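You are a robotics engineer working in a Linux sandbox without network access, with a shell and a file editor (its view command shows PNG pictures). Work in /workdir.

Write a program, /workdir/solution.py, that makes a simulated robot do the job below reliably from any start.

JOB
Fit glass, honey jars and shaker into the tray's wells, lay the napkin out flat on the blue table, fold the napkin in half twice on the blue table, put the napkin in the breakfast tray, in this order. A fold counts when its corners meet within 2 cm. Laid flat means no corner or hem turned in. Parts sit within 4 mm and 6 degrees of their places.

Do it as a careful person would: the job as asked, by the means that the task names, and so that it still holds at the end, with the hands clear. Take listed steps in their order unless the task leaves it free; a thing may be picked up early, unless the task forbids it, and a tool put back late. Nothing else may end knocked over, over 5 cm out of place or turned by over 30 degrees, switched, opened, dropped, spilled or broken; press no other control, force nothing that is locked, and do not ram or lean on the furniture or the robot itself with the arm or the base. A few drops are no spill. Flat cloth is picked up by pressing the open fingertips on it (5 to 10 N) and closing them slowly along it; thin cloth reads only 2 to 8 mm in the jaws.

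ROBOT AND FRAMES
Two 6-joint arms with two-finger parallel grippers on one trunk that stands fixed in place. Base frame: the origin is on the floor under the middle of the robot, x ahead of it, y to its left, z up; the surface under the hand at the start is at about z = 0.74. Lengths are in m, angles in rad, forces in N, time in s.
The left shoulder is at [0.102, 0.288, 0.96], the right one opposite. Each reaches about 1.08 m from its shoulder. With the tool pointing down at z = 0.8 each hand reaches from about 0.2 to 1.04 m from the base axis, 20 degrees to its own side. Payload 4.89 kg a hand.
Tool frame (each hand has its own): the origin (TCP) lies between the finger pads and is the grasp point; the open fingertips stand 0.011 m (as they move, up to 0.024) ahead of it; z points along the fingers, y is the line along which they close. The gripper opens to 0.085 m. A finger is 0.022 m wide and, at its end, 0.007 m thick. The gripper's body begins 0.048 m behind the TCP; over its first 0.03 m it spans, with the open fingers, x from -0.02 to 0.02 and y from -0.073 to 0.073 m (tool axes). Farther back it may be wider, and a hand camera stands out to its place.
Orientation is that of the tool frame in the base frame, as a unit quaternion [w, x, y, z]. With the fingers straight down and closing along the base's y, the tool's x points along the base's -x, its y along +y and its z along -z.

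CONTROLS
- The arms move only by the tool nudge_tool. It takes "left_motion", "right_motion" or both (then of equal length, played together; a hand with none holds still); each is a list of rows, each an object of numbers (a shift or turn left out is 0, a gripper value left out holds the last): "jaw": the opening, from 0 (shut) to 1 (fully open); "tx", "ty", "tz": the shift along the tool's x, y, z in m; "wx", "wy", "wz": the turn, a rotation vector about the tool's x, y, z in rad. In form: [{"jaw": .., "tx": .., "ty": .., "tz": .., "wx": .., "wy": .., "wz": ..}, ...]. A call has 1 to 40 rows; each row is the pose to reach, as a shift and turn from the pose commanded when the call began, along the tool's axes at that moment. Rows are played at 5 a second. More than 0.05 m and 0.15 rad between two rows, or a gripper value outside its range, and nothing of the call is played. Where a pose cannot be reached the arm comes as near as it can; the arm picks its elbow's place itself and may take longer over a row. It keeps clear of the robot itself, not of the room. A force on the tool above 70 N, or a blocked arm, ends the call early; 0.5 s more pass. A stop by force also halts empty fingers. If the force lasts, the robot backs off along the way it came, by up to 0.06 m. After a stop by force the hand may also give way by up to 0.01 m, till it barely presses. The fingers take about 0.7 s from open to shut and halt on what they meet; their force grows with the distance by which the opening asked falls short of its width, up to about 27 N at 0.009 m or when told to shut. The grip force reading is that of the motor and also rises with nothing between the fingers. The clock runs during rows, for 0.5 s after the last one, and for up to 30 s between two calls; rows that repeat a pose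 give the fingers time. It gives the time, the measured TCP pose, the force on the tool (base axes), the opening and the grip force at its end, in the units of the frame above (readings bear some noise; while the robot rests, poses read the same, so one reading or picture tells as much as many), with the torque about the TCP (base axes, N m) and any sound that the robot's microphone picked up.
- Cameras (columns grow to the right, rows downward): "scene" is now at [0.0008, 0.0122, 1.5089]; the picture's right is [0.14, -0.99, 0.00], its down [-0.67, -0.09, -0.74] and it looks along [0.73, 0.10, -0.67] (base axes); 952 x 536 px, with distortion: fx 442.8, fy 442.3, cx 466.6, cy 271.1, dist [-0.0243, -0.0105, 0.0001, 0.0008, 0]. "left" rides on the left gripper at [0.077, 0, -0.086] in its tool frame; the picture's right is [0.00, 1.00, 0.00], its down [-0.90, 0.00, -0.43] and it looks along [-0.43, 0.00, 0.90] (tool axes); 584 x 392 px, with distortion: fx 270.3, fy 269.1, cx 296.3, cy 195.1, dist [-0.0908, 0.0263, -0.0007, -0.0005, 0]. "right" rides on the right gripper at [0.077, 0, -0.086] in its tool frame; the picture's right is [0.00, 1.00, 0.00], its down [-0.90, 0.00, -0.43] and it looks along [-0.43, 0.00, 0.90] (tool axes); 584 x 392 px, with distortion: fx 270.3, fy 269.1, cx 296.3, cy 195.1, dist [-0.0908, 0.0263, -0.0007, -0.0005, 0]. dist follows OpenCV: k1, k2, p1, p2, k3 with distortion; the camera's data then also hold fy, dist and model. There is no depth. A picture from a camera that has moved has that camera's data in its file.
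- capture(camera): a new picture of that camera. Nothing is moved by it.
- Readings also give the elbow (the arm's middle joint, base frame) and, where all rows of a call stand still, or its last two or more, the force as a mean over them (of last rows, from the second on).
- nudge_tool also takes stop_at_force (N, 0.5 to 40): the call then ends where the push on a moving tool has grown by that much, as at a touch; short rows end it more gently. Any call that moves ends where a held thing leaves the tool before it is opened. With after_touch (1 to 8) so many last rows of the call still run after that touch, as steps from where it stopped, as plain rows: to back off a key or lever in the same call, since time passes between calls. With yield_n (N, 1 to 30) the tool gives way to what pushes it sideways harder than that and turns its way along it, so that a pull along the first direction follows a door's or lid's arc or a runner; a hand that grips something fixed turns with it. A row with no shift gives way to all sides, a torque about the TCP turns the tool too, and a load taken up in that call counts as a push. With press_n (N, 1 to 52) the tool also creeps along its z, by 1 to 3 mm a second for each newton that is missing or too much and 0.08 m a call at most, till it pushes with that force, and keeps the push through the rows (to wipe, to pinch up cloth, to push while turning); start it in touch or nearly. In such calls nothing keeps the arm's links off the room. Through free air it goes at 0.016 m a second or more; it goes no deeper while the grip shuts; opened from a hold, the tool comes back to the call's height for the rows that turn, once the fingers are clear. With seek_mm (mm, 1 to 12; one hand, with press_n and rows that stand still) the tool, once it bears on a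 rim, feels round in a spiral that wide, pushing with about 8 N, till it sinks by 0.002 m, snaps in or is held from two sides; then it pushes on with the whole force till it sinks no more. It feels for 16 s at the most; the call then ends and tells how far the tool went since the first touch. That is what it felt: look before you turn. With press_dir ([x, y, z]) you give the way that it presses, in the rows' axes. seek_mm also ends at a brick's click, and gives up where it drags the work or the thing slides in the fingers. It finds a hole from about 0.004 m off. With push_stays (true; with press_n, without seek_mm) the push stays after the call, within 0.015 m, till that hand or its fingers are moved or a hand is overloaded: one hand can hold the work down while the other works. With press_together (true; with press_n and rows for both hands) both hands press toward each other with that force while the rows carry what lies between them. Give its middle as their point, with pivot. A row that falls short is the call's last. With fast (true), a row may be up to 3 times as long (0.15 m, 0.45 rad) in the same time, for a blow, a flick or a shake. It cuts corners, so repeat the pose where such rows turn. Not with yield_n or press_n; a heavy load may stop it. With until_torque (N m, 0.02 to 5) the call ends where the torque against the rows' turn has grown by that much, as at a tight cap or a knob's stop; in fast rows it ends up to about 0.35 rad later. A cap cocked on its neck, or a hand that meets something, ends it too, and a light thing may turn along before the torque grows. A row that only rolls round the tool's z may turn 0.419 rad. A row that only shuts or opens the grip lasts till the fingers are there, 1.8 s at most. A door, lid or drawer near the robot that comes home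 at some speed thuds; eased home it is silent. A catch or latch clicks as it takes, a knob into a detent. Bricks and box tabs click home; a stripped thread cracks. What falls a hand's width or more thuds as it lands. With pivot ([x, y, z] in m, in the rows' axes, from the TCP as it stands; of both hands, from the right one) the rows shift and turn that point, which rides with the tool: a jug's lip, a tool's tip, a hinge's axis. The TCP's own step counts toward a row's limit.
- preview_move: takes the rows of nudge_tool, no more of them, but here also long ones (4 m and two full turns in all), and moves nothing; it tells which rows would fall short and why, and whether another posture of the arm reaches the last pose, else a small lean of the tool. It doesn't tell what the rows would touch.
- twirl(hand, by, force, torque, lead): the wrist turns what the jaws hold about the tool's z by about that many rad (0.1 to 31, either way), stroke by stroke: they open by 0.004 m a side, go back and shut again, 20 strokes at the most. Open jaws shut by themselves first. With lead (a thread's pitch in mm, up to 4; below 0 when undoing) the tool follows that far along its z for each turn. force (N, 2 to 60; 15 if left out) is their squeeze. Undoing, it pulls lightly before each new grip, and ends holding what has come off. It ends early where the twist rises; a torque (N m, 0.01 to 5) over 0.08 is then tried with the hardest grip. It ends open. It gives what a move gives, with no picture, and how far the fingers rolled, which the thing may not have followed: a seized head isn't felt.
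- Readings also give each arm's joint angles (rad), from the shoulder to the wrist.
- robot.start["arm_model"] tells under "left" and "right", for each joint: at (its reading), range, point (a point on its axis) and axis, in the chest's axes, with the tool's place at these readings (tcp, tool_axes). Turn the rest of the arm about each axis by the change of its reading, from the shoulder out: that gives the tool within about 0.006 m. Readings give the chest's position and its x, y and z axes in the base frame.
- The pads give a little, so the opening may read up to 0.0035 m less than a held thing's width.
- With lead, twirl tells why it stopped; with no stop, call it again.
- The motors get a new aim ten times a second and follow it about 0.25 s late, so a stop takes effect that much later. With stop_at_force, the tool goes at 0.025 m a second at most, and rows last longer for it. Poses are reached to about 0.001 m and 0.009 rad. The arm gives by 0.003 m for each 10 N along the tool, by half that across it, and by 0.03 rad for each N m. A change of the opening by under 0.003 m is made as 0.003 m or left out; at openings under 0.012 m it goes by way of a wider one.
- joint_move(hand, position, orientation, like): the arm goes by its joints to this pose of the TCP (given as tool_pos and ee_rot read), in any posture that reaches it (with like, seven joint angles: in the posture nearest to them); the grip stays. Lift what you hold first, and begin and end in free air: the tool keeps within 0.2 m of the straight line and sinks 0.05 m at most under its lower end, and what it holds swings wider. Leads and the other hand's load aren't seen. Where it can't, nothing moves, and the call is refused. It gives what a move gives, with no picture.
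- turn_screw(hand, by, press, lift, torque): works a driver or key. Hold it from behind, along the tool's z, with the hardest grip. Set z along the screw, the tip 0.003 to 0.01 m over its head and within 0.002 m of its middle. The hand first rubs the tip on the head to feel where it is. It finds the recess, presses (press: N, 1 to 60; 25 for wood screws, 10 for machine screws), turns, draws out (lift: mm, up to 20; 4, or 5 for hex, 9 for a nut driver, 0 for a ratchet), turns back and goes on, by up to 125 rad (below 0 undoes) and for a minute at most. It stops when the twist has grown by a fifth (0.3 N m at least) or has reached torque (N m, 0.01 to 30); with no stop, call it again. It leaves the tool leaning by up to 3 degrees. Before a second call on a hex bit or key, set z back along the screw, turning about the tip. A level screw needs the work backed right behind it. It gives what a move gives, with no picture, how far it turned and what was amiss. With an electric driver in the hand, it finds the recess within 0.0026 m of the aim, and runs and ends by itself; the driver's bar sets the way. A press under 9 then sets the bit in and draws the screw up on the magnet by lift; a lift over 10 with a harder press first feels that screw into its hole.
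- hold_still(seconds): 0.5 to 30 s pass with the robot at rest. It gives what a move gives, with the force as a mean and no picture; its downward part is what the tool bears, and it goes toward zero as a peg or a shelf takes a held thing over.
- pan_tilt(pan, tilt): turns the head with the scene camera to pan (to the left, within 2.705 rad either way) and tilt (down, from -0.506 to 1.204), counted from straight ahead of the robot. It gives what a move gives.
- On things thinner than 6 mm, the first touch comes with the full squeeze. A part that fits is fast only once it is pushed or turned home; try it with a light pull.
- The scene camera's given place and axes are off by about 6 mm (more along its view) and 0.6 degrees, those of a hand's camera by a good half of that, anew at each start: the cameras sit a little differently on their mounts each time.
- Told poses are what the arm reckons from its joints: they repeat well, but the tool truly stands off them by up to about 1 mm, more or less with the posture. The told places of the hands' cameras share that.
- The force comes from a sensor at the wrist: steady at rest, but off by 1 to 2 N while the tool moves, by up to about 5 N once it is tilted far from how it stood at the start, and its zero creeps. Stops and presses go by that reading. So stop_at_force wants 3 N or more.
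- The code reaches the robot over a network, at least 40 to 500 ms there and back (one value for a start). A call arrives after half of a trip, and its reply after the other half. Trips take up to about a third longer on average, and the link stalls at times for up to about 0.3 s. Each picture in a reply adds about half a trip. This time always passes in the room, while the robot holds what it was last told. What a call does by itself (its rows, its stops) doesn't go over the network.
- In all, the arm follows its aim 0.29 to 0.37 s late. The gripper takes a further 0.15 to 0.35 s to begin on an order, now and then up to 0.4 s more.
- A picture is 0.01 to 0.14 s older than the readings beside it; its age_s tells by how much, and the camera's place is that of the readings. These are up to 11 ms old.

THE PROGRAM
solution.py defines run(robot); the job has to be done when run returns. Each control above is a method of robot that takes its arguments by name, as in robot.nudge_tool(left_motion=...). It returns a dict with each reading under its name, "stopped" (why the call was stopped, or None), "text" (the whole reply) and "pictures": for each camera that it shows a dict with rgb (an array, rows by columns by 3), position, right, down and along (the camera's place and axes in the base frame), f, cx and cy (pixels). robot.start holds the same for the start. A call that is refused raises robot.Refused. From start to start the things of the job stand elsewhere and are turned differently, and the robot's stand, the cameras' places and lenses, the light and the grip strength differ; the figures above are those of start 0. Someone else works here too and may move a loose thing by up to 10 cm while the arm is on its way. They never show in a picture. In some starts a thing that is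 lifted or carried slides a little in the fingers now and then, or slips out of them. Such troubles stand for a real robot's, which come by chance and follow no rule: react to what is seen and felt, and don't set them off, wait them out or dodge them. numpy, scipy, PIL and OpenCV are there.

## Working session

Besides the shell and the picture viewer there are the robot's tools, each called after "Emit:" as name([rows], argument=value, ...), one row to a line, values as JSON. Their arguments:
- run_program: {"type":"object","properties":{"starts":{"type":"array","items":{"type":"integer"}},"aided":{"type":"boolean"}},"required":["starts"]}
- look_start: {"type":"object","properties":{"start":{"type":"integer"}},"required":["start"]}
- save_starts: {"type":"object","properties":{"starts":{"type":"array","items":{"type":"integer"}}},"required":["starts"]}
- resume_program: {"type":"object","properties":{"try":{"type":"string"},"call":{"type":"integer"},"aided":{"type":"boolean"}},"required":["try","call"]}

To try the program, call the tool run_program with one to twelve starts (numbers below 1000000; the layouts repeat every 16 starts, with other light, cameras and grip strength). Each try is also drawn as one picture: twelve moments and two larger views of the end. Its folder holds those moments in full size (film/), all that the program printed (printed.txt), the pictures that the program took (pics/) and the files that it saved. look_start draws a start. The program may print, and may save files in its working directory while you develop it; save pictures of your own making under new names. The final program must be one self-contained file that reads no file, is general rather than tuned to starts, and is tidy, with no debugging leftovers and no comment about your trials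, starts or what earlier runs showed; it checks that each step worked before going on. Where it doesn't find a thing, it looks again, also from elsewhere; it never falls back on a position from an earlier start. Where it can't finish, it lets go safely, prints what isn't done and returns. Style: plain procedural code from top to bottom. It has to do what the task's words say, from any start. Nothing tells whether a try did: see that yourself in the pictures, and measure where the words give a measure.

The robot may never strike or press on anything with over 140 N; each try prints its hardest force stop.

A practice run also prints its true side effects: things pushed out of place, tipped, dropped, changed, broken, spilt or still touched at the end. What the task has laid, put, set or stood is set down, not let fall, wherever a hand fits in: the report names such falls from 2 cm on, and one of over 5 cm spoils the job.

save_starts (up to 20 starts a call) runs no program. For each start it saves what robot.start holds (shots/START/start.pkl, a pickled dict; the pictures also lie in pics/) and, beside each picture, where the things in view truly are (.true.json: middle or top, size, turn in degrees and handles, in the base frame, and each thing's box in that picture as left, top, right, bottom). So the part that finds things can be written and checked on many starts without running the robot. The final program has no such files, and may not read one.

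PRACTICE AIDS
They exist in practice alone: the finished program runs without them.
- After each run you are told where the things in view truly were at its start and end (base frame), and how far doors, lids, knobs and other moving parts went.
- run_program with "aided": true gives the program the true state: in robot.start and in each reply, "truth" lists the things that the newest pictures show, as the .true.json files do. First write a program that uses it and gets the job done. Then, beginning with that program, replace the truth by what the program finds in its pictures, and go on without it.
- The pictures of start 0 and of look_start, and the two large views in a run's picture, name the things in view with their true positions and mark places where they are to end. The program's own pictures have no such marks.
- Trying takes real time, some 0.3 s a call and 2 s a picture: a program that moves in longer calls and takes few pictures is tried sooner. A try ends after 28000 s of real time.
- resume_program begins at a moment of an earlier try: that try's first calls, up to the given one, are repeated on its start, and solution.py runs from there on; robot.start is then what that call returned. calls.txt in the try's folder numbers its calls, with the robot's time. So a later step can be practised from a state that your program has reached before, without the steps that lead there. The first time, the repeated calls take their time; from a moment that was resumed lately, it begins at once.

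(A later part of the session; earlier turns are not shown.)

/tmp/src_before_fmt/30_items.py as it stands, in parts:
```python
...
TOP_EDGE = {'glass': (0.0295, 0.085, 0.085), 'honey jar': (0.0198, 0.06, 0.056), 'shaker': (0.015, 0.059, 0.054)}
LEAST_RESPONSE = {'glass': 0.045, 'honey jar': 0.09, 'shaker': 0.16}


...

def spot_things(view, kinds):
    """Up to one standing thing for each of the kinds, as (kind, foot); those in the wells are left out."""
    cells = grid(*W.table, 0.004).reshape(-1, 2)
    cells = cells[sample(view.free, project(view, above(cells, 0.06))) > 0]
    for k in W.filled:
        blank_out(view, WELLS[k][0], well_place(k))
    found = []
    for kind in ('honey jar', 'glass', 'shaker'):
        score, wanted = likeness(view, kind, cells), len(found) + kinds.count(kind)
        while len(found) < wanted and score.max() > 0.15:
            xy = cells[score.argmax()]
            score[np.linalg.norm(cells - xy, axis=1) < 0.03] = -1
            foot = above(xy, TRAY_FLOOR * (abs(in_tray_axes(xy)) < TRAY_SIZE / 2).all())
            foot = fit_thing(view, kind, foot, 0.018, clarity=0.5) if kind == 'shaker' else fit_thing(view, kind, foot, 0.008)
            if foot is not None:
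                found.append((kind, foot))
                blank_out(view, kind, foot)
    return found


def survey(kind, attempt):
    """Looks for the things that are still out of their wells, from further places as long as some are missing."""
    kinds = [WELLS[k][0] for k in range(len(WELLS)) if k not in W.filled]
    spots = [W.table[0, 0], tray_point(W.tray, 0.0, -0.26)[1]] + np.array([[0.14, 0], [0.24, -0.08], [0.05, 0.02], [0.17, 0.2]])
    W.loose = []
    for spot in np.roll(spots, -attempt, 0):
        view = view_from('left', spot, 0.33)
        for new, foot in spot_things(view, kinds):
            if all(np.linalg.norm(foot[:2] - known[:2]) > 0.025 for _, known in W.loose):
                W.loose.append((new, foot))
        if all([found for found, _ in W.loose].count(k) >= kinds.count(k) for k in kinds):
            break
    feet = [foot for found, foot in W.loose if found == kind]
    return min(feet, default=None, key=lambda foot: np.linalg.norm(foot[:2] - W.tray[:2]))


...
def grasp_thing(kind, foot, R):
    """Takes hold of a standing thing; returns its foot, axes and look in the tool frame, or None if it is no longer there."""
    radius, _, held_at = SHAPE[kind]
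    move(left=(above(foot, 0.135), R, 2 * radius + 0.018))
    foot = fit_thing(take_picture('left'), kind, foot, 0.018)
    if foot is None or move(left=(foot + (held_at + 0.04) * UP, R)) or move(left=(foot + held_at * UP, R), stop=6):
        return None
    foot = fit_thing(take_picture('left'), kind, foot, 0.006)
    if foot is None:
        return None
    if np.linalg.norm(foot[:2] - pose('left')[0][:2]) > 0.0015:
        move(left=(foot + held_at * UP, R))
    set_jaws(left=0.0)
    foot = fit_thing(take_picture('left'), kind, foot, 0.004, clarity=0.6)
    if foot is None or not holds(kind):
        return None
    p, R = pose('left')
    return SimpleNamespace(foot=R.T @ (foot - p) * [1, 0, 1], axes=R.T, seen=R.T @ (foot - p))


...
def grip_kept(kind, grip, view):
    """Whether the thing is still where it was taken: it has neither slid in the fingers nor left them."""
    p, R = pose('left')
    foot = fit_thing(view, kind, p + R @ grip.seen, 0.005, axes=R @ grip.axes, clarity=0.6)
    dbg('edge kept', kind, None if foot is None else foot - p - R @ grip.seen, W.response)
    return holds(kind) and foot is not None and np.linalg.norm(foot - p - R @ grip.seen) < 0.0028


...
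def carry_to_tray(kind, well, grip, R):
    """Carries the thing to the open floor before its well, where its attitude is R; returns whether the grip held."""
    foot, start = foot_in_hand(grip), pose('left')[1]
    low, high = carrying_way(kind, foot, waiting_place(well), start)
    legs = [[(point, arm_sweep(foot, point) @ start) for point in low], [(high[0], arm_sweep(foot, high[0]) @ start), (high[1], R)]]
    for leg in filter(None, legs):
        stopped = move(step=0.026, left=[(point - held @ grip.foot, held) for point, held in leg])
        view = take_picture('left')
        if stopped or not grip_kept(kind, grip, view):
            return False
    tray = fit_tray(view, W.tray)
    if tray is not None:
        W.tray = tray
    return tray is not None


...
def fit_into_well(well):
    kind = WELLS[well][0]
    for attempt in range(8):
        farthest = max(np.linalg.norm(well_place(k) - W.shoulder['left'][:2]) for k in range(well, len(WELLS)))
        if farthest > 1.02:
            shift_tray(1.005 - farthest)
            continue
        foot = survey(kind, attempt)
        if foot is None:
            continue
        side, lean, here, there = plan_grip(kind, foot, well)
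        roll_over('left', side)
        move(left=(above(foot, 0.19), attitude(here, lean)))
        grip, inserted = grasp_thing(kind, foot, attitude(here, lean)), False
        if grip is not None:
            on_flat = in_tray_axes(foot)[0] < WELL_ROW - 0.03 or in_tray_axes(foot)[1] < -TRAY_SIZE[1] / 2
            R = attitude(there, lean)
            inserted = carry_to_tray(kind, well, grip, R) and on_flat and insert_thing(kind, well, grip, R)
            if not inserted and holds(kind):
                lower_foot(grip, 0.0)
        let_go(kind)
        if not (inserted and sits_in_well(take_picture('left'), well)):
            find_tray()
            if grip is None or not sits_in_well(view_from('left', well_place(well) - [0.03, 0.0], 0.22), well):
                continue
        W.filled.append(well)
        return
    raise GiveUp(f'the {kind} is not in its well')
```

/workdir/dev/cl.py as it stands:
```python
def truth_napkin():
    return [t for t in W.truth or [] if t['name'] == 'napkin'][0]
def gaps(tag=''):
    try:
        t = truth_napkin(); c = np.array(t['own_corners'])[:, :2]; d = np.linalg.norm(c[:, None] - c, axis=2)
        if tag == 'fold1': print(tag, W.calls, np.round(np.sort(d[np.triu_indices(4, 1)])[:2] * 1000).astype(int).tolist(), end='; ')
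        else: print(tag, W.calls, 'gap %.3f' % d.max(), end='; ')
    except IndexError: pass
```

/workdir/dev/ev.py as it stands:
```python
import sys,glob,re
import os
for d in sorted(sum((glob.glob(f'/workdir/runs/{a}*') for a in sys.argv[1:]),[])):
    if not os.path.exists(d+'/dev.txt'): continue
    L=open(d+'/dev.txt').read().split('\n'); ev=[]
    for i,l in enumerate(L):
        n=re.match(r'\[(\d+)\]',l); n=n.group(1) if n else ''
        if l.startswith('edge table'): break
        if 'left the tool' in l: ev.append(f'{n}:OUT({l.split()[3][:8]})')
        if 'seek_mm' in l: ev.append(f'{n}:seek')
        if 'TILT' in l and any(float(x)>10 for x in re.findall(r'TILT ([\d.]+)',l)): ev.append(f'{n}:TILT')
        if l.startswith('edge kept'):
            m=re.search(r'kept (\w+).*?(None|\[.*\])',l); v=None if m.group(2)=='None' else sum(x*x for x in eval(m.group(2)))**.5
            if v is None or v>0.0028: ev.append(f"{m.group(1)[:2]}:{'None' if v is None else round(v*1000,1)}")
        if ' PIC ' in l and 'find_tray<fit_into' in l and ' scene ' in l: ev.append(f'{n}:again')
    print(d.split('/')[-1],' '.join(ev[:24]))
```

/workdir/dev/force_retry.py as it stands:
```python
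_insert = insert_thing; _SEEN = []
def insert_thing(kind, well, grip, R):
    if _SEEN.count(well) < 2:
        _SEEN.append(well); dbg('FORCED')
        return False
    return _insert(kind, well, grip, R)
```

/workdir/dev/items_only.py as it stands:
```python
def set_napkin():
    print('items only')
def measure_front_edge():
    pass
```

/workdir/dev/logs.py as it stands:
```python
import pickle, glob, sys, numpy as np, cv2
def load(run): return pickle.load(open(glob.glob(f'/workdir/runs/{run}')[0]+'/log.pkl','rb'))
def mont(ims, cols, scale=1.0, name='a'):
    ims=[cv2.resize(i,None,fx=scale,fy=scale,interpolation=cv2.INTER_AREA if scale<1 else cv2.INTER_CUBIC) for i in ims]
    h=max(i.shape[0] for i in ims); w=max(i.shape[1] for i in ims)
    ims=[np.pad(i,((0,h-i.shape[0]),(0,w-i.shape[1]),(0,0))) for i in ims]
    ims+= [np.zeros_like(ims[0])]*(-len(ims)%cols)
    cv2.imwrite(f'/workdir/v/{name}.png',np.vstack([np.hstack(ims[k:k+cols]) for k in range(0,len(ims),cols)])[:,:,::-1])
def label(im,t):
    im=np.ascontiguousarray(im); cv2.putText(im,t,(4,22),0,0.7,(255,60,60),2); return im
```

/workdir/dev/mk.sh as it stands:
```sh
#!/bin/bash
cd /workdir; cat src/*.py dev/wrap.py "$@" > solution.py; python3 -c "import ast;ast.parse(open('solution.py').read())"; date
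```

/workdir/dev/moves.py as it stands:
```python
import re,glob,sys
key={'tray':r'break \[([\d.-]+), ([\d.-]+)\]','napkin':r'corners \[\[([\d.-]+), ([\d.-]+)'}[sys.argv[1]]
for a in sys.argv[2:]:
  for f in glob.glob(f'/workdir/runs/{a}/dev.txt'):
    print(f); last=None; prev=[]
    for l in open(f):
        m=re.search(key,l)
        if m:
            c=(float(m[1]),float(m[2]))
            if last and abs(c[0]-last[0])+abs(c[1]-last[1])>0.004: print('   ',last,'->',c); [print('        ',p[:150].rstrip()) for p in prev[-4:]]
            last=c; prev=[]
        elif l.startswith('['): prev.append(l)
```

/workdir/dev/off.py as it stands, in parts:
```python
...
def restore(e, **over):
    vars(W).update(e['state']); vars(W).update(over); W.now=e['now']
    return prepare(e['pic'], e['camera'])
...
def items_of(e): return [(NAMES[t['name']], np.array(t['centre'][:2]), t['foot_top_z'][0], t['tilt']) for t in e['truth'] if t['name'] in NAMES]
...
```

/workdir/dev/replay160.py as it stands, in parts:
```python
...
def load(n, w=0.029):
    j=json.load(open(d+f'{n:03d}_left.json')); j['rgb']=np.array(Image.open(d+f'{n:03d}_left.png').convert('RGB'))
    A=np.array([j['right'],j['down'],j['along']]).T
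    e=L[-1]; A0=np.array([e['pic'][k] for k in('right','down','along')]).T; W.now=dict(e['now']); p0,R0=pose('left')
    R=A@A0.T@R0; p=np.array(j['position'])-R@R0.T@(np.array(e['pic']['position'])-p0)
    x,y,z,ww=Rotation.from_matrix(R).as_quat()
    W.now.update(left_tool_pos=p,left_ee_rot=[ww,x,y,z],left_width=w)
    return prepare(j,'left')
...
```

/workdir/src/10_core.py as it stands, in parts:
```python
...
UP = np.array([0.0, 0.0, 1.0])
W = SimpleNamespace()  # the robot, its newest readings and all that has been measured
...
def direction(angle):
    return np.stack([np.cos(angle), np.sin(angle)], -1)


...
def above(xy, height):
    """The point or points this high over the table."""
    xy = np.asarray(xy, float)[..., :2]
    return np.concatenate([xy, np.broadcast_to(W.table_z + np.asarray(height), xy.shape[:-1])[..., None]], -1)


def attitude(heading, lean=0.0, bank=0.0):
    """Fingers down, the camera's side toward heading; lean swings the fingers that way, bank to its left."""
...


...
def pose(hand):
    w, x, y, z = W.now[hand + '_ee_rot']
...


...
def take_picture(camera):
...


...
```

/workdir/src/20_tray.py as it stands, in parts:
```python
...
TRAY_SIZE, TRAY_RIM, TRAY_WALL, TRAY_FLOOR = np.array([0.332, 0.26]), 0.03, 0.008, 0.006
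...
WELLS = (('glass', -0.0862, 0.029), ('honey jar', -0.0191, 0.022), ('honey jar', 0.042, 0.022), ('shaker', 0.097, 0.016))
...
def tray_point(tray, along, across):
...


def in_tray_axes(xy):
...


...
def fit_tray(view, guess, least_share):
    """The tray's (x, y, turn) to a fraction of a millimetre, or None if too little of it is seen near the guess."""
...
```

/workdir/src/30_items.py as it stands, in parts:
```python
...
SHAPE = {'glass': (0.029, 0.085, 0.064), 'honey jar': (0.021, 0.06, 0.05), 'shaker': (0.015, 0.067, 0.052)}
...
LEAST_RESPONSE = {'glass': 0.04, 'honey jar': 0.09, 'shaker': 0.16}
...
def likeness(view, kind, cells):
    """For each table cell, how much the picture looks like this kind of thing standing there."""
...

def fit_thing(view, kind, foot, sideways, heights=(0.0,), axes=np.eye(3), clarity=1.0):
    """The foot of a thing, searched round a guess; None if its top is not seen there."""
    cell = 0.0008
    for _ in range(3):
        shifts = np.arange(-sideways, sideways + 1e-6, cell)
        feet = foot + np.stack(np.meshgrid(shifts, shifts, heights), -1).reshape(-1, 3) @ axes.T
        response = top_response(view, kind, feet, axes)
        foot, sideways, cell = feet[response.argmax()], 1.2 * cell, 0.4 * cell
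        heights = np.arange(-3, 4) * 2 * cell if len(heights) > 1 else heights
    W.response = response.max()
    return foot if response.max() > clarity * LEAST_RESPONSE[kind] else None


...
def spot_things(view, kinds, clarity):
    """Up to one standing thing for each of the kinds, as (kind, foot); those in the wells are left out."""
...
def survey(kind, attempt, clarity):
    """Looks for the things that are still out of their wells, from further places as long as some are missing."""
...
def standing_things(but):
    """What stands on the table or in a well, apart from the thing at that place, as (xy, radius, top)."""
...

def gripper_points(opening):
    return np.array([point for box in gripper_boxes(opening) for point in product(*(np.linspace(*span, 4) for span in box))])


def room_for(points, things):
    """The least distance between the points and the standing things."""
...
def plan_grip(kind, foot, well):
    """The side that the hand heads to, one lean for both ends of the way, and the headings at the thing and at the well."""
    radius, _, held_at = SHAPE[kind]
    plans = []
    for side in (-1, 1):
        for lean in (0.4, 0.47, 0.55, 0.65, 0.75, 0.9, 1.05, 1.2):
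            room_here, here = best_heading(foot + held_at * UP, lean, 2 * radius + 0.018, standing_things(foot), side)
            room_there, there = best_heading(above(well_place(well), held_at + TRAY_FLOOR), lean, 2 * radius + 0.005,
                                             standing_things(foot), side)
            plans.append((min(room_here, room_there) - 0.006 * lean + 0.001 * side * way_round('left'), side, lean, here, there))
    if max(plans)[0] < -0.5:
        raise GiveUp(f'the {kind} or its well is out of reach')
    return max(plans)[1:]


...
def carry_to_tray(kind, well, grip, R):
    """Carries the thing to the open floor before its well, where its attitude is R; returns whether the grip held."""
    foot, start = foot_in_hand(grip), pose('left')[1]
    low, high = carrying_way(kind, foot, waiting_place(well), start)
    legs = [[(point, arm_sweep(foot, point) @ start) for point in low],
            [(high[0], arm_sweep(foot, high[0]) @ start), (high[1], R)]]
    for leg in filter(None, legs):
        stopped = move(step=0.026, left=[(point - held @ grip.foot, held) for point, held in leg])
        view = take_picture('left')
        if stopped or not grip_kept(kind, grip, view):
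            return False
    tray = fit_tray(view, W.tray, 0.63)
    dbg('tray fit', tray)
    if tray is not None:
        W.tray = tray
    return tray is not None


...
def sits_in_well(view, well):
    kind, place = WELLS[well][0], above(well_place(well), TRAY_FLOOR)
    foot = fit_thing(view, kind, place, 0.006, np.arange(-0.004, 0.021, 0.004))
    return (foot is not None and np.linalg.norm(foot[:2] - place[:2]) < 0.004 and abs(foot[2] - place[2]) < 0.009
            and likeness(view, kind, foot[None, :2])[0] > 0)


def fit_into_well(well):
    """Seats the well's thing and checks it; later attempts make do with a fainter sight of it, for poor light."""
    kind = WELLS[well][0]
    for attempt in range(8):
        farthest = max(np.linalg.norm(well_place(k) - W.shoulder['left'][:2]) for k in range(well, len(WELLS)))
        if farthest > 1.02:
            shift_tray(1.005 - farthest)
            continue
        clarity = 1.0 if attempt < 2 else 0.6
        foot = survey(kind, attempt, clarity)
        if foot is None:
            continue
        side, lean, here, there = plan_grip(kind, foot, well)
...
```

```bash
cd /workdir; sed -n '/^\[152\]/,/^\[268\]/p' runs/068_start71/dev.txt | sed 's/break.*juice[^;]*; //; s/napkin open.*//; s/<fit_into_well<do_the_job//; s/stopped in row \([0-9]*\) (left hand): \(.\{20\}\).*/STOP\1 \2/' | grep -v "find_tray\|set_jaws\|let_go\|nudge [0-9]* survey" | cut -c1-170
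```

```text
[152] nudge 2 grasp_thing t 230.4  l [0.8933, 0.0924, 0.874] w 0.0601 
[153] PIC 64 left grasp_thing honey [0.946, 0.394] z 0.746; honey [0.894, 0.091] z 0.74; salt  [0.773, 0.12] z 0.74; 
[154] nudge 2 grasp_thing t 232.3  l [0.8939, 0.0923, 0.828] w 0.0601 
[155] nudge 1 grasp_thing t 234.8 {'stop_at_force': 6} l [0.8947, 0.0916, 0.7882] w 0.0601 
[156] PIC 65 left grasp_thing honey [0.946, 0.394] z 0.746; honey [0.894, 0.091] z 0.74; salt  [0.773, 0.12] z 0.74; 
[158] PIC 66 left grasp_thing honey [0.946, 0.394] z 0.746; honey [0.895, 0.092] z 0.74; salt  [0.773, 0.12] z 0.74; 
[159] nudge 9 carry_to_tray t 241.0  l [0.8648, 0.2496, 0.7979] w 0.0407 
[160] PIC 67 left carry_to_tray honey [0.946, 0.394] z 0.746; honey [0.871, 0.248] z 0.74; salt  [0.773, 0.12] z 0.74; 
edge kept honey jar None 0.030700000002980232
[161] nudge 6 lower_foot t 242.8 {'stop_at_force': 5} l [0.8649, 0.2496, 0.7979] w 0.0407 STOP3 the force on the too
[167] nudge 5 fit_into_well t 252.7  l [0.9018, 0.4556, 0.8433] w 0.0853 
[168] PIC 70 left fit_into_well<do_the_job honey [0.946, 0.394] z 0.746; honey [0.871, 0.248] z 0.74; salt  [0.773, 0.12] z 0.74; 
[170] PIC 71 left survey honey [0.946, 0.394] z 0.746; honey [0.871, 0.248] z 0.74; salt  [0.773, 0.12] z 0.74; 
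[172] PIC 72 left survey honey [0.946, 0.394] z 0.746; honey [0.871, 0.248] z 0.74; salt  [0.773, 0.12] z 0.74; 
[173] nudge 7 fit_into_well t 263.5  l [0.8657, 0.2484, 0.9293] w 0.0853 
[174] nudge 2 grasp_thing t 265.5  l [0.8653, 0.2483, 0.8734] w 0.0605 
[175] PIC 73 left grasp_thing honey [0.946, 0.394] z 0.746; honey [0.871, 0.248] z 0.74; salt  [0.773, 0.12] z 0.74; 
[176] nudge 2 grasp_thing t 267.3  l [0.8717, 0.2487, 0.8293] w 0.0605 
[177] nudge 1 grasp_thing t 270.1 {'stop_at_force': 6} l [0.8714, 0.2494, 0.7906] w 0.0605 STOP1 the force on the too
[184] PIC 76 left survey honey [0.946, 0.394] z 0.746; honey [0.871, 0.248] z 0.74; salt  [0.773, 0.12] z 0.74; 
[185] nudge 7 fit_into_well t 282.4  l [0.8663, 0.2471, 0.9283] w 0.0853 
[186] nudge 2 grasp_thing t 284.4  l [0.866, 0.2481, 0.8729] w 0.0605 
[187] PIC 77 left grasp_thing honey [0.946, 0.394] z 0.746; honey [0.871, 0.248] z 0.74; salt  [0.773, 0.12] z 0.74; 
[188] nudge 2 grasp_thing t 286.2  l [0.8713, 0.2497, 0.8288] w 0.0605 
[189] nudge 1 grasp_thing t 288.8 {'stop_at_force': 6} l [0.8713, 0.2495, 0.7907] w 0.0605 
[190] PIC 78 left grasp_thing honey [0.946, 0.394] z 0.746; honey [0.871, 0.248] z 0.74; salt  [0.773, 0.12] z 0.74; 
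[192] PIC 79 left grasp_thing honey [0.946, 0.394] z 0.746; honey [0.872, 0.25] z 0.74; salt  [0.773, 0.12] z 0.74; 
[193] nudge 3 carry_to_tray t 293.4  l [0.8624, 0.2507, 0.7975] w 0.041 
[194] PIC 80 left carry_to_tray honey [0.946, 0.394] z 0.746; honey [0.863, 0.251] z 0.749; salt  [0.773, 0.12] z 0.74; 
edge kept honey jar [-0.0003, 0.0001, 0.0] 0.20149999856948853
[195] nudge 11 carry_to_tray t 297.0  l [0.8694, 0.4581, 0.8342] w 0.041 
[196] PIC 81 left carry_to_tray honey [0.946, 0.394] z 0.746; honey [0.87, 0.459] z 0.786; salt  [0.773, 0.12] z 0.74; 
edge kept honey jar [0.0002, -0.0002, -0.0] 0.19480000436306
tray fit [0.8275, 0.4175, -0.0427]
FORCED
[197] nudge 18 lower_foot t 301.6 {'stop_at_force': 5} l [0.8702, 0.4578, 0.7945] w 0.041 STOP17 the force on the too
[203] nudge 5 fit_into_well t 310.8  l [0.902, 0.4551, 0.8442] w 0.0853 
[204] PIC 84 left fit_into_well<do_the_job honey [0.946, 0.394] z 0.746; honey [0.871, 0.458] z 0.746; salt  [0.773, 0.12] z 0.74; 
[206] PIC 85 left survey honey [0.946, 0.394] z 0.746; honey [0.871, 0.458] z 0.746; salt  [0.773, 0.12] z 0.74; 
[207] nudge 4 fit_into_well t 316.3  l [0.8685, 0.4566, 0.9286] w 0.0853 
[208] nudge 2 grasp_thing t 317.6  l [0.8682, 0.4581, 0.8739] w 0.0605 
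[209] PIC 86 left grasp_thing honey [0.946, 0.394] z 0.746; honey [0.871, 0.458] z 0.746; salt  [0.773, 0.12] z 0.74; 
[210] nudge 1 grasp_thing t 319.3  l [0.8707, 0.4592, 0.8343] w 0.0605 
[211] nudge 1 grasp_thing t 321.8 {'stop_at_force': 6} l [0.8709, 0.4593, 0.7943] w 0.0605 
[212] PIC 87 left grasp_thing honey [0.946, 0.394] z 0.746; honey [0.871, 0.458] z 0.746; salt  [0.773, 0.12] z 0.74; 
[214] PIC 88 left grasp_thing honey [0.946, 0.394] z 0.746; honey [0.871, 0.459] z 0.746; salt  [0.773, 0.12] z 0.74; 
[215] nudge 9 carry_to_tray t 327.7  l [0.8699, 0.4583, 0.8039] w 0.041 
[216] PIC 89 left carry_to_tray honey [0.946, 0.394] z 0.746; honey [0.87, 0.459] z 0.755; salt  [0.773, 0.12] z 0.74; 
edge kept honey jar [0.0001, 0.0007, 0.0] 0.18889999389648438
tray fit [0.8277, 0.4172, -0.0403]
FORCED
[217] nudge 8 lower_foot t 330.3 {'stop_at_force': 5} l [0.87, 0.4582, 0.7946] w 0.041 STOP7 the force on the too
[223] nudge 5 fit_into_well t 338.6  l [0.9022, 0.4563, 0.8443] w 0.0853 
[224] PIC 92 left fit_into_well<do_the_job honey [0.946, 0.394] z 0.746; honey [0.87, 0.459] z 0.746; salt  [0.773, 0.12] z 0.74; 
[226] PIC 93 left survey honey [0.946, 0.394] z 0.746; honey [0.87, 0.459] z 0.746; salt  [0.773, 0.12] z 0.74; 
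[228] PIC 94 left survey honey [0.946, 0.394] z 0.746; honey [0.87, 0.459] z 0.746; salt  [0.773, 0.12] z 0.74; 
[229] nudge 4 fit_into_well t 349.0  l [0.8949, -0.0533, 0.93] w 0.0853 
[230] nudge 2 grasp_thing t 352.0  l [0.8933, -0.0546, 0.873] w 0.0605 
[231] PIC 95 left grasp_thing honey [0.946, 0.394] z 0.746; honey [0.87, 0.459] z 0.746; salt  [0.773, 0.12] z 0.74; 
[232] nudge 2 grasp_thing t 353.9  l [0.8788, -0.0671, 0.8283] w 0.0605 
[233] nudge 1 grasp_thing t 356.5 {'stop_at_force': 6} l [0.8786, -0.0671, 0.7886] w 0.0605 
[234] PIC 96 left grasp_thing honey [0.946, 0.394] z 0.746; honey [0.87, 0.459] z 0.746; salt  [0.773, 0.12] z 0.74; 
[235] nudge 1 grasp_thing t 358.1  l [0.8723, -0.0629, 0.7885] w 0.0605 
[237] PIC 97 left grasp_thing honey [0.946, 0.394] z 0.746; honey [0.87, 0.459] z 0.746; salt  [0.773, 0.12] z 0.74; 
[244] PIC 100 left survey honey [0.946, 0.394] z 0.746; honey [0.87, 0.459] z 0.746; salt  [0.773, 0.12] z 0.74; 
[246] PIC 101 left survey honey [0.946, 0.394] z 0.746; honey [0.87, 0.459] z 0.746; salt  [0.773, 0.12] z 0.74; 
[248] PIC 102 left survey honey [0.946, 0.394] z 0.746; honey [0.87, 0.459] z 0.746; salt  [0.773, 0.12] z 0.74; 
[249] nudge 4 fit_into_well t 383.2  l [0.8677, 0.4582, 0.9288] w 0.0853 
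[250] nudge 2 grasp_thing t 385.1  l [0.8685, 0.4596, 0.8731] w 0.0605 
[251] PIC 103 left grasp_thing honey [0.946, 0.394] z 0.746; honey [0.87, 0.459] z 0.746; salt  [0.773, 0.12] z 0.74; 
[252] nudge 1 grasp_thing t 386.8  l [0.8697, 0.4597, 0.8343] w 0.0605 
[253] nudge 1 grasp_thing t 389.4 {'stop_at_force': 6} l [0.8699, 0.4596, 0.7949] w 0.0605 
[254] PIC 104 left grasp_thing honey [0.946, 0.394] z 0.746; honey [0.87, 0.459] z 0.746; salt  [0.773, 0.12] z 0.74; 
[256] PIC 105 left grasp_thing honey [0.946, 0.394] z 0.746; honey [0.87, 0.46] z 0.746; salt  [0.773, 0.12] z 0.74; 
[257] nudge 9 carry_to_tray t 394.8  l [0.8706, 0.4586, 0.805] w 0.0403 
[258] PIC 106 left carry_to_tray honey [0.946, 0.394] z 0.746; honey [0.87, 0.459] z 0.756; salt  [0.773, 0.12] z 0.74; 
edge kept honey jar [-0.0001, 0.0005, 0.0] 0.17589999735355377
tray fit [0.8273, 0.4171, -0.041]
[259] nudge 5 cross_to t 397.2  l [0.9479, 0.4536, 0.8236] w 0.0403 
[260] nudge 1 bring_foot t 398.4  l [0.9495, 0.4547, 0.8188] w 0.0403 
[261] nudge 1 bring_foot t 399.5  l [0.9482, 0.4547, 0.8182] w 0.0403 
[262] PIC 107 left insert_thing<insert_thing honey [0.946, 0.394] z 0.746; honey [0.948, 0.455] z 0.769; salt  [0.773, 0.12] z 0.74; 
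edge kept honey jar [0.0001, 0.0003, 0.0] 0.17329999804496765
[263] nudge 10 lower_foot t 402.9 {'stop_at_force': 5} l [0.9491, 0.4543, 0.7952] w 0.0403 STOP10 the force on the too
[266] PIC 108 left fit_into_well<do_the_job honey [0.946, 0.394] z 0.746; honey [0.949, 0.455] z 0.746; salt  [0.773, 0.12] z 0.74; 
[268] PIC 109 left survey honey [0.946, 0.394] z 0.746; honey [0.949, 0.455] z 0.746; salt  [0.773, 0.12] z 0.74; 
```

```bash
cd /workdir; cat > dev/firstlook.py <<'E'
exec(open('/workdir/dev/off.py').read())
import pickle, os, collections
from multiprocessing import Pool
def dbg(*a): pass
def job(d):
    out=[]; rng=np.random.default_rng(2)
    L=pickle.load(open(d+'/log.pkl','rb'))
    for i,e in enumerate(L):
        if e['tag'].split('<')[0]!='grasp_thing' or not e['truth']: continue
        v=restore(e); kind=WELLS[len(W.filled)][0]; p,R=pose('left')
        if p[2]-W.table_z<0.1: continue
        its=[t for t in items_of(e) if t[0]==kind]
        z=TRAY_FLOOR*(abs(in_tray_axes(p))<TRAY_SIZE/2).all()
        for n in range(3):
            g=above(p,z)+(np.r_[rng.uniform(0.022,0.06)*direction(rng.uniform(0,6.28)),0] if n else 0)
            f=fit_thing(v,kind,g,0.018,clarity=-99); r=W.response/LEAST_RESPONSE[kind]
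            real=min([np.linalg.norm(f[:2]-u[1]) for u in its],default=1)<0.005
            if n and real: continue
            out.append((kind,bool(real),round(float(r),2),round(float(likeness(v,kind,f[None,:2])[0]),2),d[-10:],i,n,z>0))
    return out
ds=sorted(d for p in ('051','064','067','068') for d in glob.glob(f'/workdir/runs/{p}*') if os.path.exists(d+'/log.pkl'))
with Pool(2) as P: R=sum(P.map(job,ds),[])
for kind in SHAPE:
    t=[r for r in R if r[0]==kind and r[1]]; f=[r for r in R if r[0]==kind and not r[1]]
    print(kind,len(t),'resp',sorted(r[2] for r in t)[:5],'like',[(r[3],r[4],r[5],bool(r[7])) for r in sorted(t,key=lambda r:r[3])[:5]])
    print('    false',len(f),'over .6:',sorted((r[3],r[2]) for r in f if r[2]>0.6)[::-1][:8],'actual',[r[2:6] for r in f if r[6]==0])
E
OMP_NUM_THREADS=1 timeout 575 python3 dev/firstlook.py 2>&1 | tail
```

```text
glass 66 resp [4.03, 4.64, 4.99, 5.27, 5.28] like [(0.0, '51_start32', 12, False), (0.0, '64_start58', 17, False), (0.01, '64_start59', 12, False), (0.01, '68_start74', 12, False), (0.04, '51_start26', 12, False)]
    false 132 over .6: [(0.71, 0.65), (0.63, 0.84), (0.07, 0.67), (-0.07, 0.94), (-0.11, 0.83), (-0.18, 1.09), (-0.23, 1.01), (-0.23, 0.61)] actual []
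honey jar 142 resp [3.83, 3.84, 3.84, 3.91, 3.95] like [(0.05, '68_start72', 54, True), (0.07, '68_start72', 46, True), (0.13, '68_start69', 83, True), (0.15, '68_start71', 86, True), (0.16, '67_start61', 59, True)]
    false 275 over .6: [(1.14, 0.8), (1.13, 1.04), (1.04, 0.63), (1.02, 0.69), (1.02, 0.68), (1.01, 0.71), (0.98, 0.61), (0.92, 0.84)] actual [(0.58, -1.06, '67_start67', 66), (1.02, -1.61, '68_start71', 95)]
shaker 64 resp [1.09, 1.15, 1.31, 1.36, 1.36] like [(-0.12, '64_start53', 39, False), (-0.08, 'tart160012', 65, False), (-0.03, '67_start67', 77, False), (0.01, '64_start56', 35, False), (0.03, '64_start52', 35, False)]
    false 136 over .6: [(-1.07, 0.79), (-44.52, 1.06), (-44.52, 0.72), (-44.52, 0.69), (-44.52, 0.64)] actual [(0.36, 0.12, '68_start72', 98), (0.36, -0.26, '68_start73', 109), (0.26, -0.97, '68_start75', 110)]
```

```bash
cd /workdir; cp src_bak_065/30_items.py src/30_items.py; python3 - <<'E'
p='src/30_items.py'; s=open(p).read()
def rep(a,b):
    global s
    assert s.count(a)==1,(a,s.count(a)); s=s.replace(a,b)
rep('tray = fit_tray(view, W.tray)','tray = fit_tray(view, W.tray, 0.63)\n    dbg(\'tray fit\', tray)')
rep("LEAST_RESPONSE = {'glass': 0.045, 'honey jar': 0.09, 'shaker': 0.16}\n",
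"""# how clearly that edge has to show in each sort of picture
LEAST_RESPONSE = {'wide': {'glass': 0.045, 'honey jar': 0.09, 'shaker': 0.075},
                  'above': {'glass': 0.07, 'honey jar': 0.16, 'shaker': 0.11},
                  'close': {'glass': 0.045, 'honey jar': 0.09, 'shaker': 0.15},
                  'held': {'glass': 0.015, 'honey jar': 0.048, 'shaker': 0.085}}
""")
rep("def fit_thing(view, kind, foot, sideways, heights=(0.0,), axes=np.eye(3), clarity=1.0):","def fit_thing(view, sort, kind, foot, sideways, heights=(0.0,), axes=np.eye(3)):")
rep("response.max() > clarity * LEAST_RESPONSE[kind]","response.max() > LEAST_RESPONSE[sort][kind]")
rep("def spot_things(view, kinds):","def spot_things(view, kinds, least_likeness):")
rep("score.max() > 0.15:","score.max() > least_likeness:")
rep("fit_thing(view, kind, foot, 0.018, clarity=0.5) if kind == 'shaker' else fit_thing(view, kind, foot, 0.008)",
    "fit_thing(view, 'wide', kind, foot, 0.018 if kind == 'shaker' else 0.008)")
rep("def survey(kind, attempt):","def survey(kind, attempt, least_likeness):")
rep("in spot_things(view, kinds):","in spot_things(view, kinds, least_likeness):")
rep("fit_thing(take_picture('left'), kind, foot, 0.018)","fit_thing(take_picture('left'), 'above', kind, foot, 0.018)")
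rep("fit_thing(take_picture('left'), kind, foot, 0.006)","fit_thing(take_picture('left'), 'close', kind, foot, 0.006)")
rep("fit_thing(take_picture('left'), kind, foot, 0.004, clarity=0.6)","fit_thing(take_picture('left'), 'held', kind, foot, 0.004)")
rep("fit_thing(view, kind, p + R @ grip.seen, 0.005, axes=R @ grip.axes, clarity=0.6)","fit_thing(view, 'held', kind, p + R @ grip.seen, 0.005, axes=R @ grip.axes)")
rep("fit_thing(view, kind, place, 0.006,","fit_thing(view, 'close', kind, place, 0.006,")
rep("""    kind = WELLS[well][0]
    for attempt in range(8):
""","""    kind, missing = WELLS[well][0], False
    for attempt in range(10):
""")
rep("""        foot = survey(kind, attempt)
        if foot is None:
            continue
""","""        foot = survey(kind, attempt, 0.05 if missing else 0.15)
        missing = foot is None
        if missing:
            continue
""")
rep('''def gripper_points(opening):''','''def tray_wall(near):
    """The part of the tray's right wall that is near a place, as a row of thin standing things."""
    half = (TRAY_SIZE - TRAY_WALL) / 2
    posts = [tray_point(W.tray, along, -half[1]) for along in np.arange(-half[0], half[0], TRAY_WALL)]
    return [(xy, TRAY_WALL / 2, TRAY_RIM) for xy in posts if np.linalg.norm(xy - near[:2]) < 0.07]


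def gripper_points(opening):''')
rep("""    plans = []
    for side in (-1, 1):""","""    things, plans = standing_things(foot), []
    for side in (-1, 1):""")
rep("""2 * radius + 0.018, standing_things(foot), side)""","""2 * radius + 0.018, things + tray_wall(foot), side)""")
rep("""lean, 2 * radius + 0.005,
                                             standing_things(foot), side)""","""lean, 2 * radius + 0.005, things, side)""")
open(p,'w').write(s)
E
grep -n "fit_thing\|LEAST_RESP" src/[4-9]*.py; cat > dev/plancheck.py <<'E'
exec(open('/workdir/dev/off.py').read())
import pickle, os
from multiprocessing import Pool
def dbg(*a): pass
_wall=tray_wall
def job(d):
    global tray_wall
    out=[]
    L=pickle.load(open(d+'/log.pkl','rb'))
    for i,e in enumerate(L):
        if e['tag'].split('<')[0]!='grasp_thing' or not L[i-1]['tag'].startswith('survey'): continue
        restore(e); k=len(W.filled); kind=WELLS[k][0]
        feet=[f for kk,f in W.loose if kk==kind]; foot=min(feet,key=lambda f:np.linalg.norm(f[:2]-W.tray[:2]))
        if not _wall(foot): continue
        res=[]
        for w in (lambda n:[], _wall):
            tray_wall=w; t=time.time(); side,lean,here,there=plan_grip(kind,foot,k); t=time.time()-t
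            pts=gripper_points(2*SHAPE[kind][0]+0.018)@attitude(here,lean).T+foot+SHAPE[kind][2]*UP
            res.append((side,lean,round(float(here),1),round(float(there),1),round(1e3*float(room_for(pts,_wall(foot))),1),round(1e3*float(room_for(pts,standing_things(foot))),1)))
        if res[0]!=res[1]: out.append((d[-11:],i,kind[:5],round(1e3*float(in_tray_axes(foot)[1]+0.13)),*res,round(t,1)))
    return out
ds=sorted(d for p in ('064','066','067','068_start71') for d in glob.glob(f'/workdir/runs/{p}*') if os.path.exists(d+'/log.pkl'))
with Pool(2) as P: R=sum(P.map(job,ds),[])
for r in R: print(*r)
E
OMP_NUM_THREADS=1 timeout 575 python3 dev/plancheck.py 2>&1 | tail -40
```

```text
064_start50 20 honey -42 (-1, 0.65, -0.3, -0.9, 7.8, 24.4) (-1, 0.65, -0.8, -0.9, 11.2, 40.0) 0.5
064_start51 42 honey -38 (-1, 0.4, -0.3, -0.9, 1.4, 27.3) (-1, 0.4, -1.6, -0.9, 24.8, 15.7) 0.4
064_start52 19 honey -53 (-1, 0.4, -0.3, -1.1, 10.2, 59.7) (-1, 0.4, -0.4, -1.1, 11.2, 56.4) 0.4
064_start53 21 honey -49 (-1, 0.4, -0.3, -1.1, 8.7, 77.4) (-1, 0.4, -0.7, -1.1, 12.2, 82.9) 0.4
064_start55 20 honey -52 (-1, 0.4, -0.3, -1.1, 8.7, 33.9) (-1, 0.4, -0.6, -1.1, 11.6, 51.4) 0.4
064_start56 19 honey -47 (-1, 0.4, -0.3, -1.1, 8.7, 11.2) (-1, 0.4, -0.8, -1.1, 12.8, 16.7) 0.4
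064_start60 36 honey -41 (-1, 0.4, -0.3, -1.0, 5.3, 22.6) (-1, 0.4, -1.5, -1.0, 26.4, 15.7) 0.4
start160012 45 shake -36 (1, 0.4, 0.2, 1.5, 3.7, 90.6) (1, 0.4, 1.4, 1.5, 12.1, 76.9) 0.5
067_start62 29 honey -53 (-1, 0.4, -0.4, -1.1, 10.6, 15.1) (-1, 0.4, -0.5, -1.1, 11.8, 17.3) 0.4
067_start64 29 honey -54 (-1, 0.4, -0.3, -1.1, 10.5, 40.1) (-1, 0.4, -0.4, -1.1, 11.7, 46.2) 0.4
067_start65 57 honey -37 (1, 0.4, 0.2, 1.3, 0.6, 35.2) (1, 0.4, 1.4, 1.3, 13.3, 39.7) 0.4
067_start66 37 honey -43 (-1, 0.75, -0.3, -1.0, 7.6, 24.9) (-1, 0.75, -0.8, -1.0, 12.8, 42.9) 0.4
067_start66 63 honey -38 (-1, 0.47, -0.3, -0.6, 2.4, 75.3) (-1, 0.47, -1.0, -0.6, 11.6, 45.0) 0.4
067_start67 66 honey -23 (-1, 0.4, -0.2, -0.1, 0.4, 112.6) (-1, 0.4, -1.5, -0.1, 11.9, 152.4) 0.3
068_start71 38 honey -51 (-1, 0.4, -0.3, -1.1, 8.7, 33.6) (-1, 0.4, -0.6, -1.1, 11.3, 51.0) 0.4
068_start71 73 honey -38 (-1, 0.4, -0.3, -1.0, 1.5, 26.9) (-1, 0.4, -1.6, -1.0, 24.8, 15.7) 0.4
068_start71 77 honey -38 (-1, 0.4, -0.3, -1.0, 1.8, 26.9) (-1, 0.4, -1.6, -1.0, 25.1, 15.7) 0.4
```

```bash
cd /workdir; sed -i 's/< 2:/< 1:/' dev/force_retry.py; dev/mk.sh dev/cl.py dev/items_only.py dev/force_retry.py
```

```text
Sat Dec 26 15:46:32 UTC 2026
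```

Emit:
run_program(starts=[76,81,82,83,87,88], aided=true)

```text
start 76: the program ran to its end; ended at 400 s after 264 calls; force stops 0; side effects: none; picture: runs/069_start76/film.png
truly, at the start (base frame, m): breakfast tray middle [0.855, 0.424, 0.755], turned -179.0 degrees; juice glass middle [0.898, 0.229, 0.783], turned -100.0 degrees; honey jar middle [0.807, 0.215, 0.77], turned -91.0 degrees; honey jar middle [0.904, 0.089, 0.77], turned -142.0 degrees; salt shaker middle [0.784, 0.147, 0.773], turned -65.0 degrees; napkin middle [0.823, -0.12, 0.759], its own corners [[0.855, -0.084, 0.74], [0.915, -0.179, 0.743], [0.846, -0.227, 0.741], [0.706, -0.003, 0.742]], 25% lying open; blue table top [0.89, 0.1, 0.74], turned 0.0 degrees; breakfast tray top [0.817, 0.423, 0.746], turned -179.0 degrees
truly, at the end (base frame, m): breakfast tray middle [0.856, 0.43, 0.755], turned -179.0 degrees; juice glass middle [0.977, 0.345, 0.789], turned -97.0 degrees; honey jar middle [0.977, 0.413, 0.776], turned 120.0 degrees; honey jar middle [0.976, 0.474, 0.776], turned -16.0 degrees; salt shaker middle [0.975, 0.529, 0.779], turned 138.0 degrees; napkin middle [0.823, -0.12, 0.759], its own corners [[0.855, -0.084, 0.74], [0.915, -0.179, 0.743], [0.846, -0.227, 0.741], [0.706, -0.003, 0.742]], 25% lying open; blue table top [0.89, 0.1, 0.74], turned 0.0 degrees; breakfast tray top [0.818, 0.429, 0.746], turned -179.0 degrees; burner cap middle [0.918, 0.878, 0.954], turned 0.0 degrees; burner grate middle [0.917, 0.877, 0.965], turned 0.0 degrees
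truly, parts that move: back right burner knob turns from 0 (shut) to 180 (open) degrees: 0 at the start, 0 to 0 on the way, 0 at the end
items 263; items only
The job is done.

start 81: the program ran to its end; ended at 325 s after 223 calls; force stops 0; side effects: none; picture: runs/069_start81/film.png
truly, at the start (base frame, m): breakfast tray middle [0.824, 0.42, 0.755], turned -180.0 degrees; juice glass middle [0.888, 0.234, 0.783], turned -92.0 degrees; honey jar middle [0.807, 0.241, 0.77], turned -82.0 degrees; honey jar middle [0.872, 0.114, 0.77], turned -109.0 degrees; salt shaker middle [0.797, 0.173, 0.773], turned -79.0 degrees; napkin middle [0.823, -0.12, 0.759], its own corners [[0.855, -0.084, 0.74], [0.915, -0.179, 0.743], [0.846, -0.227, 0.741], [0.706, -0.003, 0.742]], 25% lying open; blue table top [0.89, 0.1, 0.74], turned 0.0 degrees; breakfast tray top [0.786, 0.42, 0.746], turned -180.0 degrees
truly, at the end (base frame, m): breakfast tray middle [0.824, 0.42, 0.755], turned -180.0 degrees; juice glass middle [0.946, 0.336, 0.789], turned -57.0 degrees; honey jar middle [0.945, 0.402, 0.776], turned -162.0 degrees; honey jar middle [0.944, 0.463, 0.776], turned 14.0 degrees; salt shaker middle [0.944, 0.519, 0.779], turned 73.0 degrees; napkin middle [0.823, -0.12, 0.759], its own corners [[0.855, -0.084, 0.74], [0.915, -0.179, 0.743], [0.846, -0.227, 0.741], [0.706, -0.003, 0.742]], 25% lying open; blue table top [0.89, 0.1, 0.74], turned 0.0 degrees; breakfast tray top [0.786, 0.42, 0.746], turned -180.0 degrees; burner grate middle [0.917, 0.877, 0.965], turned 0.0 degrees; burner cap middle [0.918, 0.878, 0.954], turned 0.0 degrees; burner grate middle [0.684, 0.877, 0.965], turned 0.0 degrees; burner cap middle [0.685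, 0.878, 0.954], turned 0.0 degrees
truly, parts that move: back right burner knob turns from 0 (shut) to 180 (open) degrees: 0 at the start, 0 to 0 on the way, 0 at the end
items 222; items only
The job is done.

start 82: the program ran to its end; ended at 382 s after 258 calls; force stops 0; side effects: none; picture: runs/069_start82/film.png
truly, at the start (base frame, m): breakfast tray middle [0.929, 0.425, 0.755], turned -178.0 degrees; juice glass middle [0.927, 0.227, 0.783], turned -107.0 degrees; honey jar middle [0.836, 0.25, 0.77], turned -87.0 degrees; honey jar middle [0.882, 0.143, 0.77], turned -139.0 degrees; salt shaker middle [0.767, 0.15, 0.773], turned -91.0 degrees; napkin middle [0.823, -0.12, 0.759], its own corners [[0.855, -0.084, 0.74], [0.915, -0.179, 0.743], [0.846, -0.227, 0.741], [0.706, -0.003, 0.742]], 25% lying open; blue table top [0.89, 0.1, 0.74], turned 0.0 degrees; breakfast tray top [0.891, 0.424, 0.746], turned -178.0 degrees
truly, at the end (base frame, m): breakfast tray middle [0.93, 0.423, 0.755], turned -178.0 degrees; juice glass middle [1.052, 0.339, 0.789], turned -102.0 degrees; honey jar middle [1.049, 0.468, 0.776], turned -142.0 degrees; honey jar middle [1.05, 0.408, 0.776], turned -157.0 degrees; salt shaker middle [1.048, 0.523, 0.779], turned -69.0 degrees; napkin middle [0.823, -0.12, 0.759], its own corners [[0.855, -0.084, 0.74], [0.915, -0.179, 0.743], [0.846, -0.227, 0.741], [0.706, -0.003, 0.742]], 25% lying open; blue table top [0.89, 0.1, 0.74], turned 0.0 degrees; breakfast tray top [0.892, 0.422, 0.746], turned -178.0 degrees; burner grate middle [0.917, 0.877, 0.965], turned 0.0 degrees; burner cap middle [0.918, 0.878, 0.954], turned 0.0 degrees
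truly, parts that move: back right burner knob turns from 0 (shut) to 180 (open) degrees: 0 at the start, 0 to 0 on the way, 0 at the end
items 257; items only
The job is done.

start 83: the program ran to its end; ended at 345 s after 207 calls; force stops 0; side effects: none; picture: runs/069_start83/film.png
truly, at the start (base frame, m): breakfast tray middle [0.87, 0.425, 0.755], turned 179.0 degrees; juice glass middle [0.891, 0.237, 0.783], turned -89.0 degrees; honey jar middle [0.82, 0.222, 0.77], turned -90.0 degrees; honey jar middle [0.905, 0.093, 0.77], turned -81.0 degrees; salt shaker middle [0.785, 0.137, 0.773], turned -116.0 degrees; napkin middle [0.823, -0.12, 0.759], its own corners [[0.855, -0.084, 0.74], [0.915, -0.179, 0.743], [0.846, -0.227, 0.741], [0.706, -0.003, 0.742]], 25% lying open; blue table top [0.89, 0.1, 0.74], turned 0.0 degrees; breakfast tray top [0.832, 0.425, 0.746], turned 179.0 degrees
truly, at the end (base frame, m): breakfast tray middle [0.87, 0.432, 0.755], turned 178.0 degrees; juice glass middle [0.989, 0.343, 0.789], turned 8.0 degrees; honey jar middle [0.99, 0.411, 0.776], turned 166.0 degrees; honey jar middle [0.992, 0.471, 0.776], turned -167.0 degrees; salt shaker middle [0.994, 0.527, 0.779], turned 5.0 degrees; napkin middle [0.823, -0.12, 0.759], its own corners [[0.855, -0.084, 0.74], [0.915, -0.179, 0.743], [0.846, -0.227, 0.741], [0.706, -0.003, 0.742]], 25% lying open; blue table top [0.89, 0.1, 0.74], turned 0.0 degrees; breakfast tray top [0.832, 0.433, 0.746], turned 178.0 degrees; burner grate middle [0.684, 0.877, 0.965], turned 0.0 degrees
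truly, parts that move: back right burner knob turns from 0 (shut) to 180 (open) degrees: 0 at the start, 0 to 0 on the way, 0 at the end
items 206; items only
The job is done.

start 87: the program ran to its end; ended at 315 s after 250 calls; force stops 0; side effects: none; picture: runs/069_start87/film.png
truly, at the start (base frame, m): breakfast tray middle [0.826, 0.418, 0.755], turned 177.0 degrees; juice glass middle [0.902, 0.219, 0.783], turned -95.0 degrees; honey jar middle [0.783, 0.238, 0.77], turned -75.0 degrees; honey jar middle [0.894, 0.091, 0.77], turned -116.0 degrees; salt shaker middle [0.773, 0.12, 0.773], turned -110.0 degrees; napkin middle [0.823, -0.12, 0.759], its own corners [[0.855, -0.084, 0.74], [0.915, -0.179, 0.743], [0.846, -0.227, 0.741], [0.706, -0.003, 0.742]], 25% lying open; blue table top [0.89, 0.1, 0.74], turned 0.0 degrees; breakfast tray top [0.788, 0.419, 0.746], turned 177.0 degrees
truly, at the end (base frame, m): breakfast tray middle [0.826, 0.418, 0.755], turned 177.0 degrees; juice glass middle [0.944, 0.327, 0.789], turned -88.0 degrees; honey jar middle [0.947, 0.393, 0.776], turned -166.0 degrees; honey jar middle [0.948, 0.454, 0.776], turned 11.0 degrees; salt shaker middle [0.952, 0.51, 0.779], turned 37.0 degrees; napkin middle [0.823, -0.12, 0.759], its own corners [[0.855, -0.084, 0.74], [0.915, -0.179, 0.743], [0.846, -0.227, 0.741], [0.706, -0.003, 0.742]], 25% lying open; blue table top [0.89, 0.1, 0.74], turned 0.0 degrees; breakfast tray top [0.788, 0.419, 0.746], turned 177.0 degrees; burner grate middle [0.917, 0.877, 0.965], turned 0.0 degrees; burner cap middle [0.918, 0.878, 0.954], turned 0.0 degrees
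truly, parts that move: back right burner knob turns from 0 (shut) to 180 (open) degrees: 0 at the start, 0 to 0 on the way, 0 at the end
items 249; items only
The job is done.

start 88: the program ran to its end; ended at 296 s after 213 calls; force stops 0; side effects: none; picture: runs/069_start88/film.png
truly, at the start (base frame, m): breakfast tray middle [0.808, 0.419, 0.755], turned 178.0 degrees; juice glass middle [0.947, 0.23, 0.783], turned -97.0 degrees; honey jar middle [0.844, 0.241, 0.77], turned -93.0 degrees; honey jar middle [0.903, 0.112, 0.77], turned -89.0 degrees; salt shaker middle [0.794, 0.163, 0.773], turned -108.0 degrees; napkin middle [0.823, -0.12, 0.759], its own corners [[0.855, -0.084, 0.74], [0.915, -0.179, 0.743], [0.846, -0.227, 0.741], [0.706, -0.003, 0.742]], 25% lying open; blue table top [0.89, 0.1, 0.74], turned 0.0 degrees; breakfast tray top [0.77, 0.42, 0.746], turned 178.0 degrees; burner grate middle [0.684, 0.877, 0.965], turned 0.0 degrees
truly, at the end (base frame, m): breakfast tray middle [0.758, 0.453, 0.755], turned 179.0 degrees; juice glass middle [0.877, 0.368, 0.789], turned -96.0 degrees; honey jar middle [0.878, 0.434, 0.776], turned 157.0 degrees; honey jar middle [0.877, 0.495, 0.776], turned 32.0 degrees; salt shaker middle [0.878, 0.55, 0.779], turned 28.0 degrees; napkin middle [0.823, -0.12, 0.759], its own corners [[0.855, -0.084, 0.74], [0.915, -0.179, 0.743], [0.846, -0.227, 0.741], [0.706, -0.003, 0.742]], 25% lying open; blue table top [0.89, 0.1, 0.74], turned 0.0 degrees; breakfast tray top [0.72, 0.454, 0.746], turned 179.0 degrees; burner grate middle [0.684, 0.877, 0.965], turned 0.0 degrees
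truly, parts that move: back right burner knob turns from 0 (shut) to 180 (open) degrees: 0 at the start, 0 to 0 on the way, 0 at the end
items 212; items only
The job is done.
```

```bash
cd /workdir; python3 dev/ev.py 069; grep -c "tray fit None" runs/069*/dev.txt | tr '\n' ' '; grep "grasp_thing.*stopped" runs/069*/dev.txt | cut -c1-170; python3 dev/moves.py tray 069_start88 | cut -c1-140; grep "TILT" runs/069*/dev.txt | grep -o "TILT [0-9.]*" | sort -k2 -g | tail -1
```

```text
069_start76 34:again 71:again ho:4.1 91:again 113:again 135:seek 140:again 164:again 209:again sh:3.9 238:again
069_start81 34:again 82:again 130:again 144:again 154:again 196:again
069_start82 34:again 58:seek 63:again 85:again 177:again 227:again 253:seek
069_start83 34:again 80:again 124:again 171:again 197:seek 202:again
069_start87 gl:4.6 32:again 56:again gl:3.0 81:again 123:again 168:again 213:again 227:again
069_start88 42:again 88:again 116:again 140:again 186:again
runs/069_start76/dev.txt:0 runs/069_start81/dev.txt:0 runs/069_start82/dev.txt:0 runs/069_start83/dev.txt:0 runs/069_start87/dev.txt:0 runs/069_start88/dev.txt:0 /workdir/runs/069_start88/dev.txt
    (0.808, 0.419) -> (0.78, 0.439)
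         [15] nudge 5 calibrate_on_tray t 20.1  l [0.8621, 0.4228, 0.8254] w 0.0851
    (0.78, 0.439) -> (0.758, 0.453)
TILT 3
```

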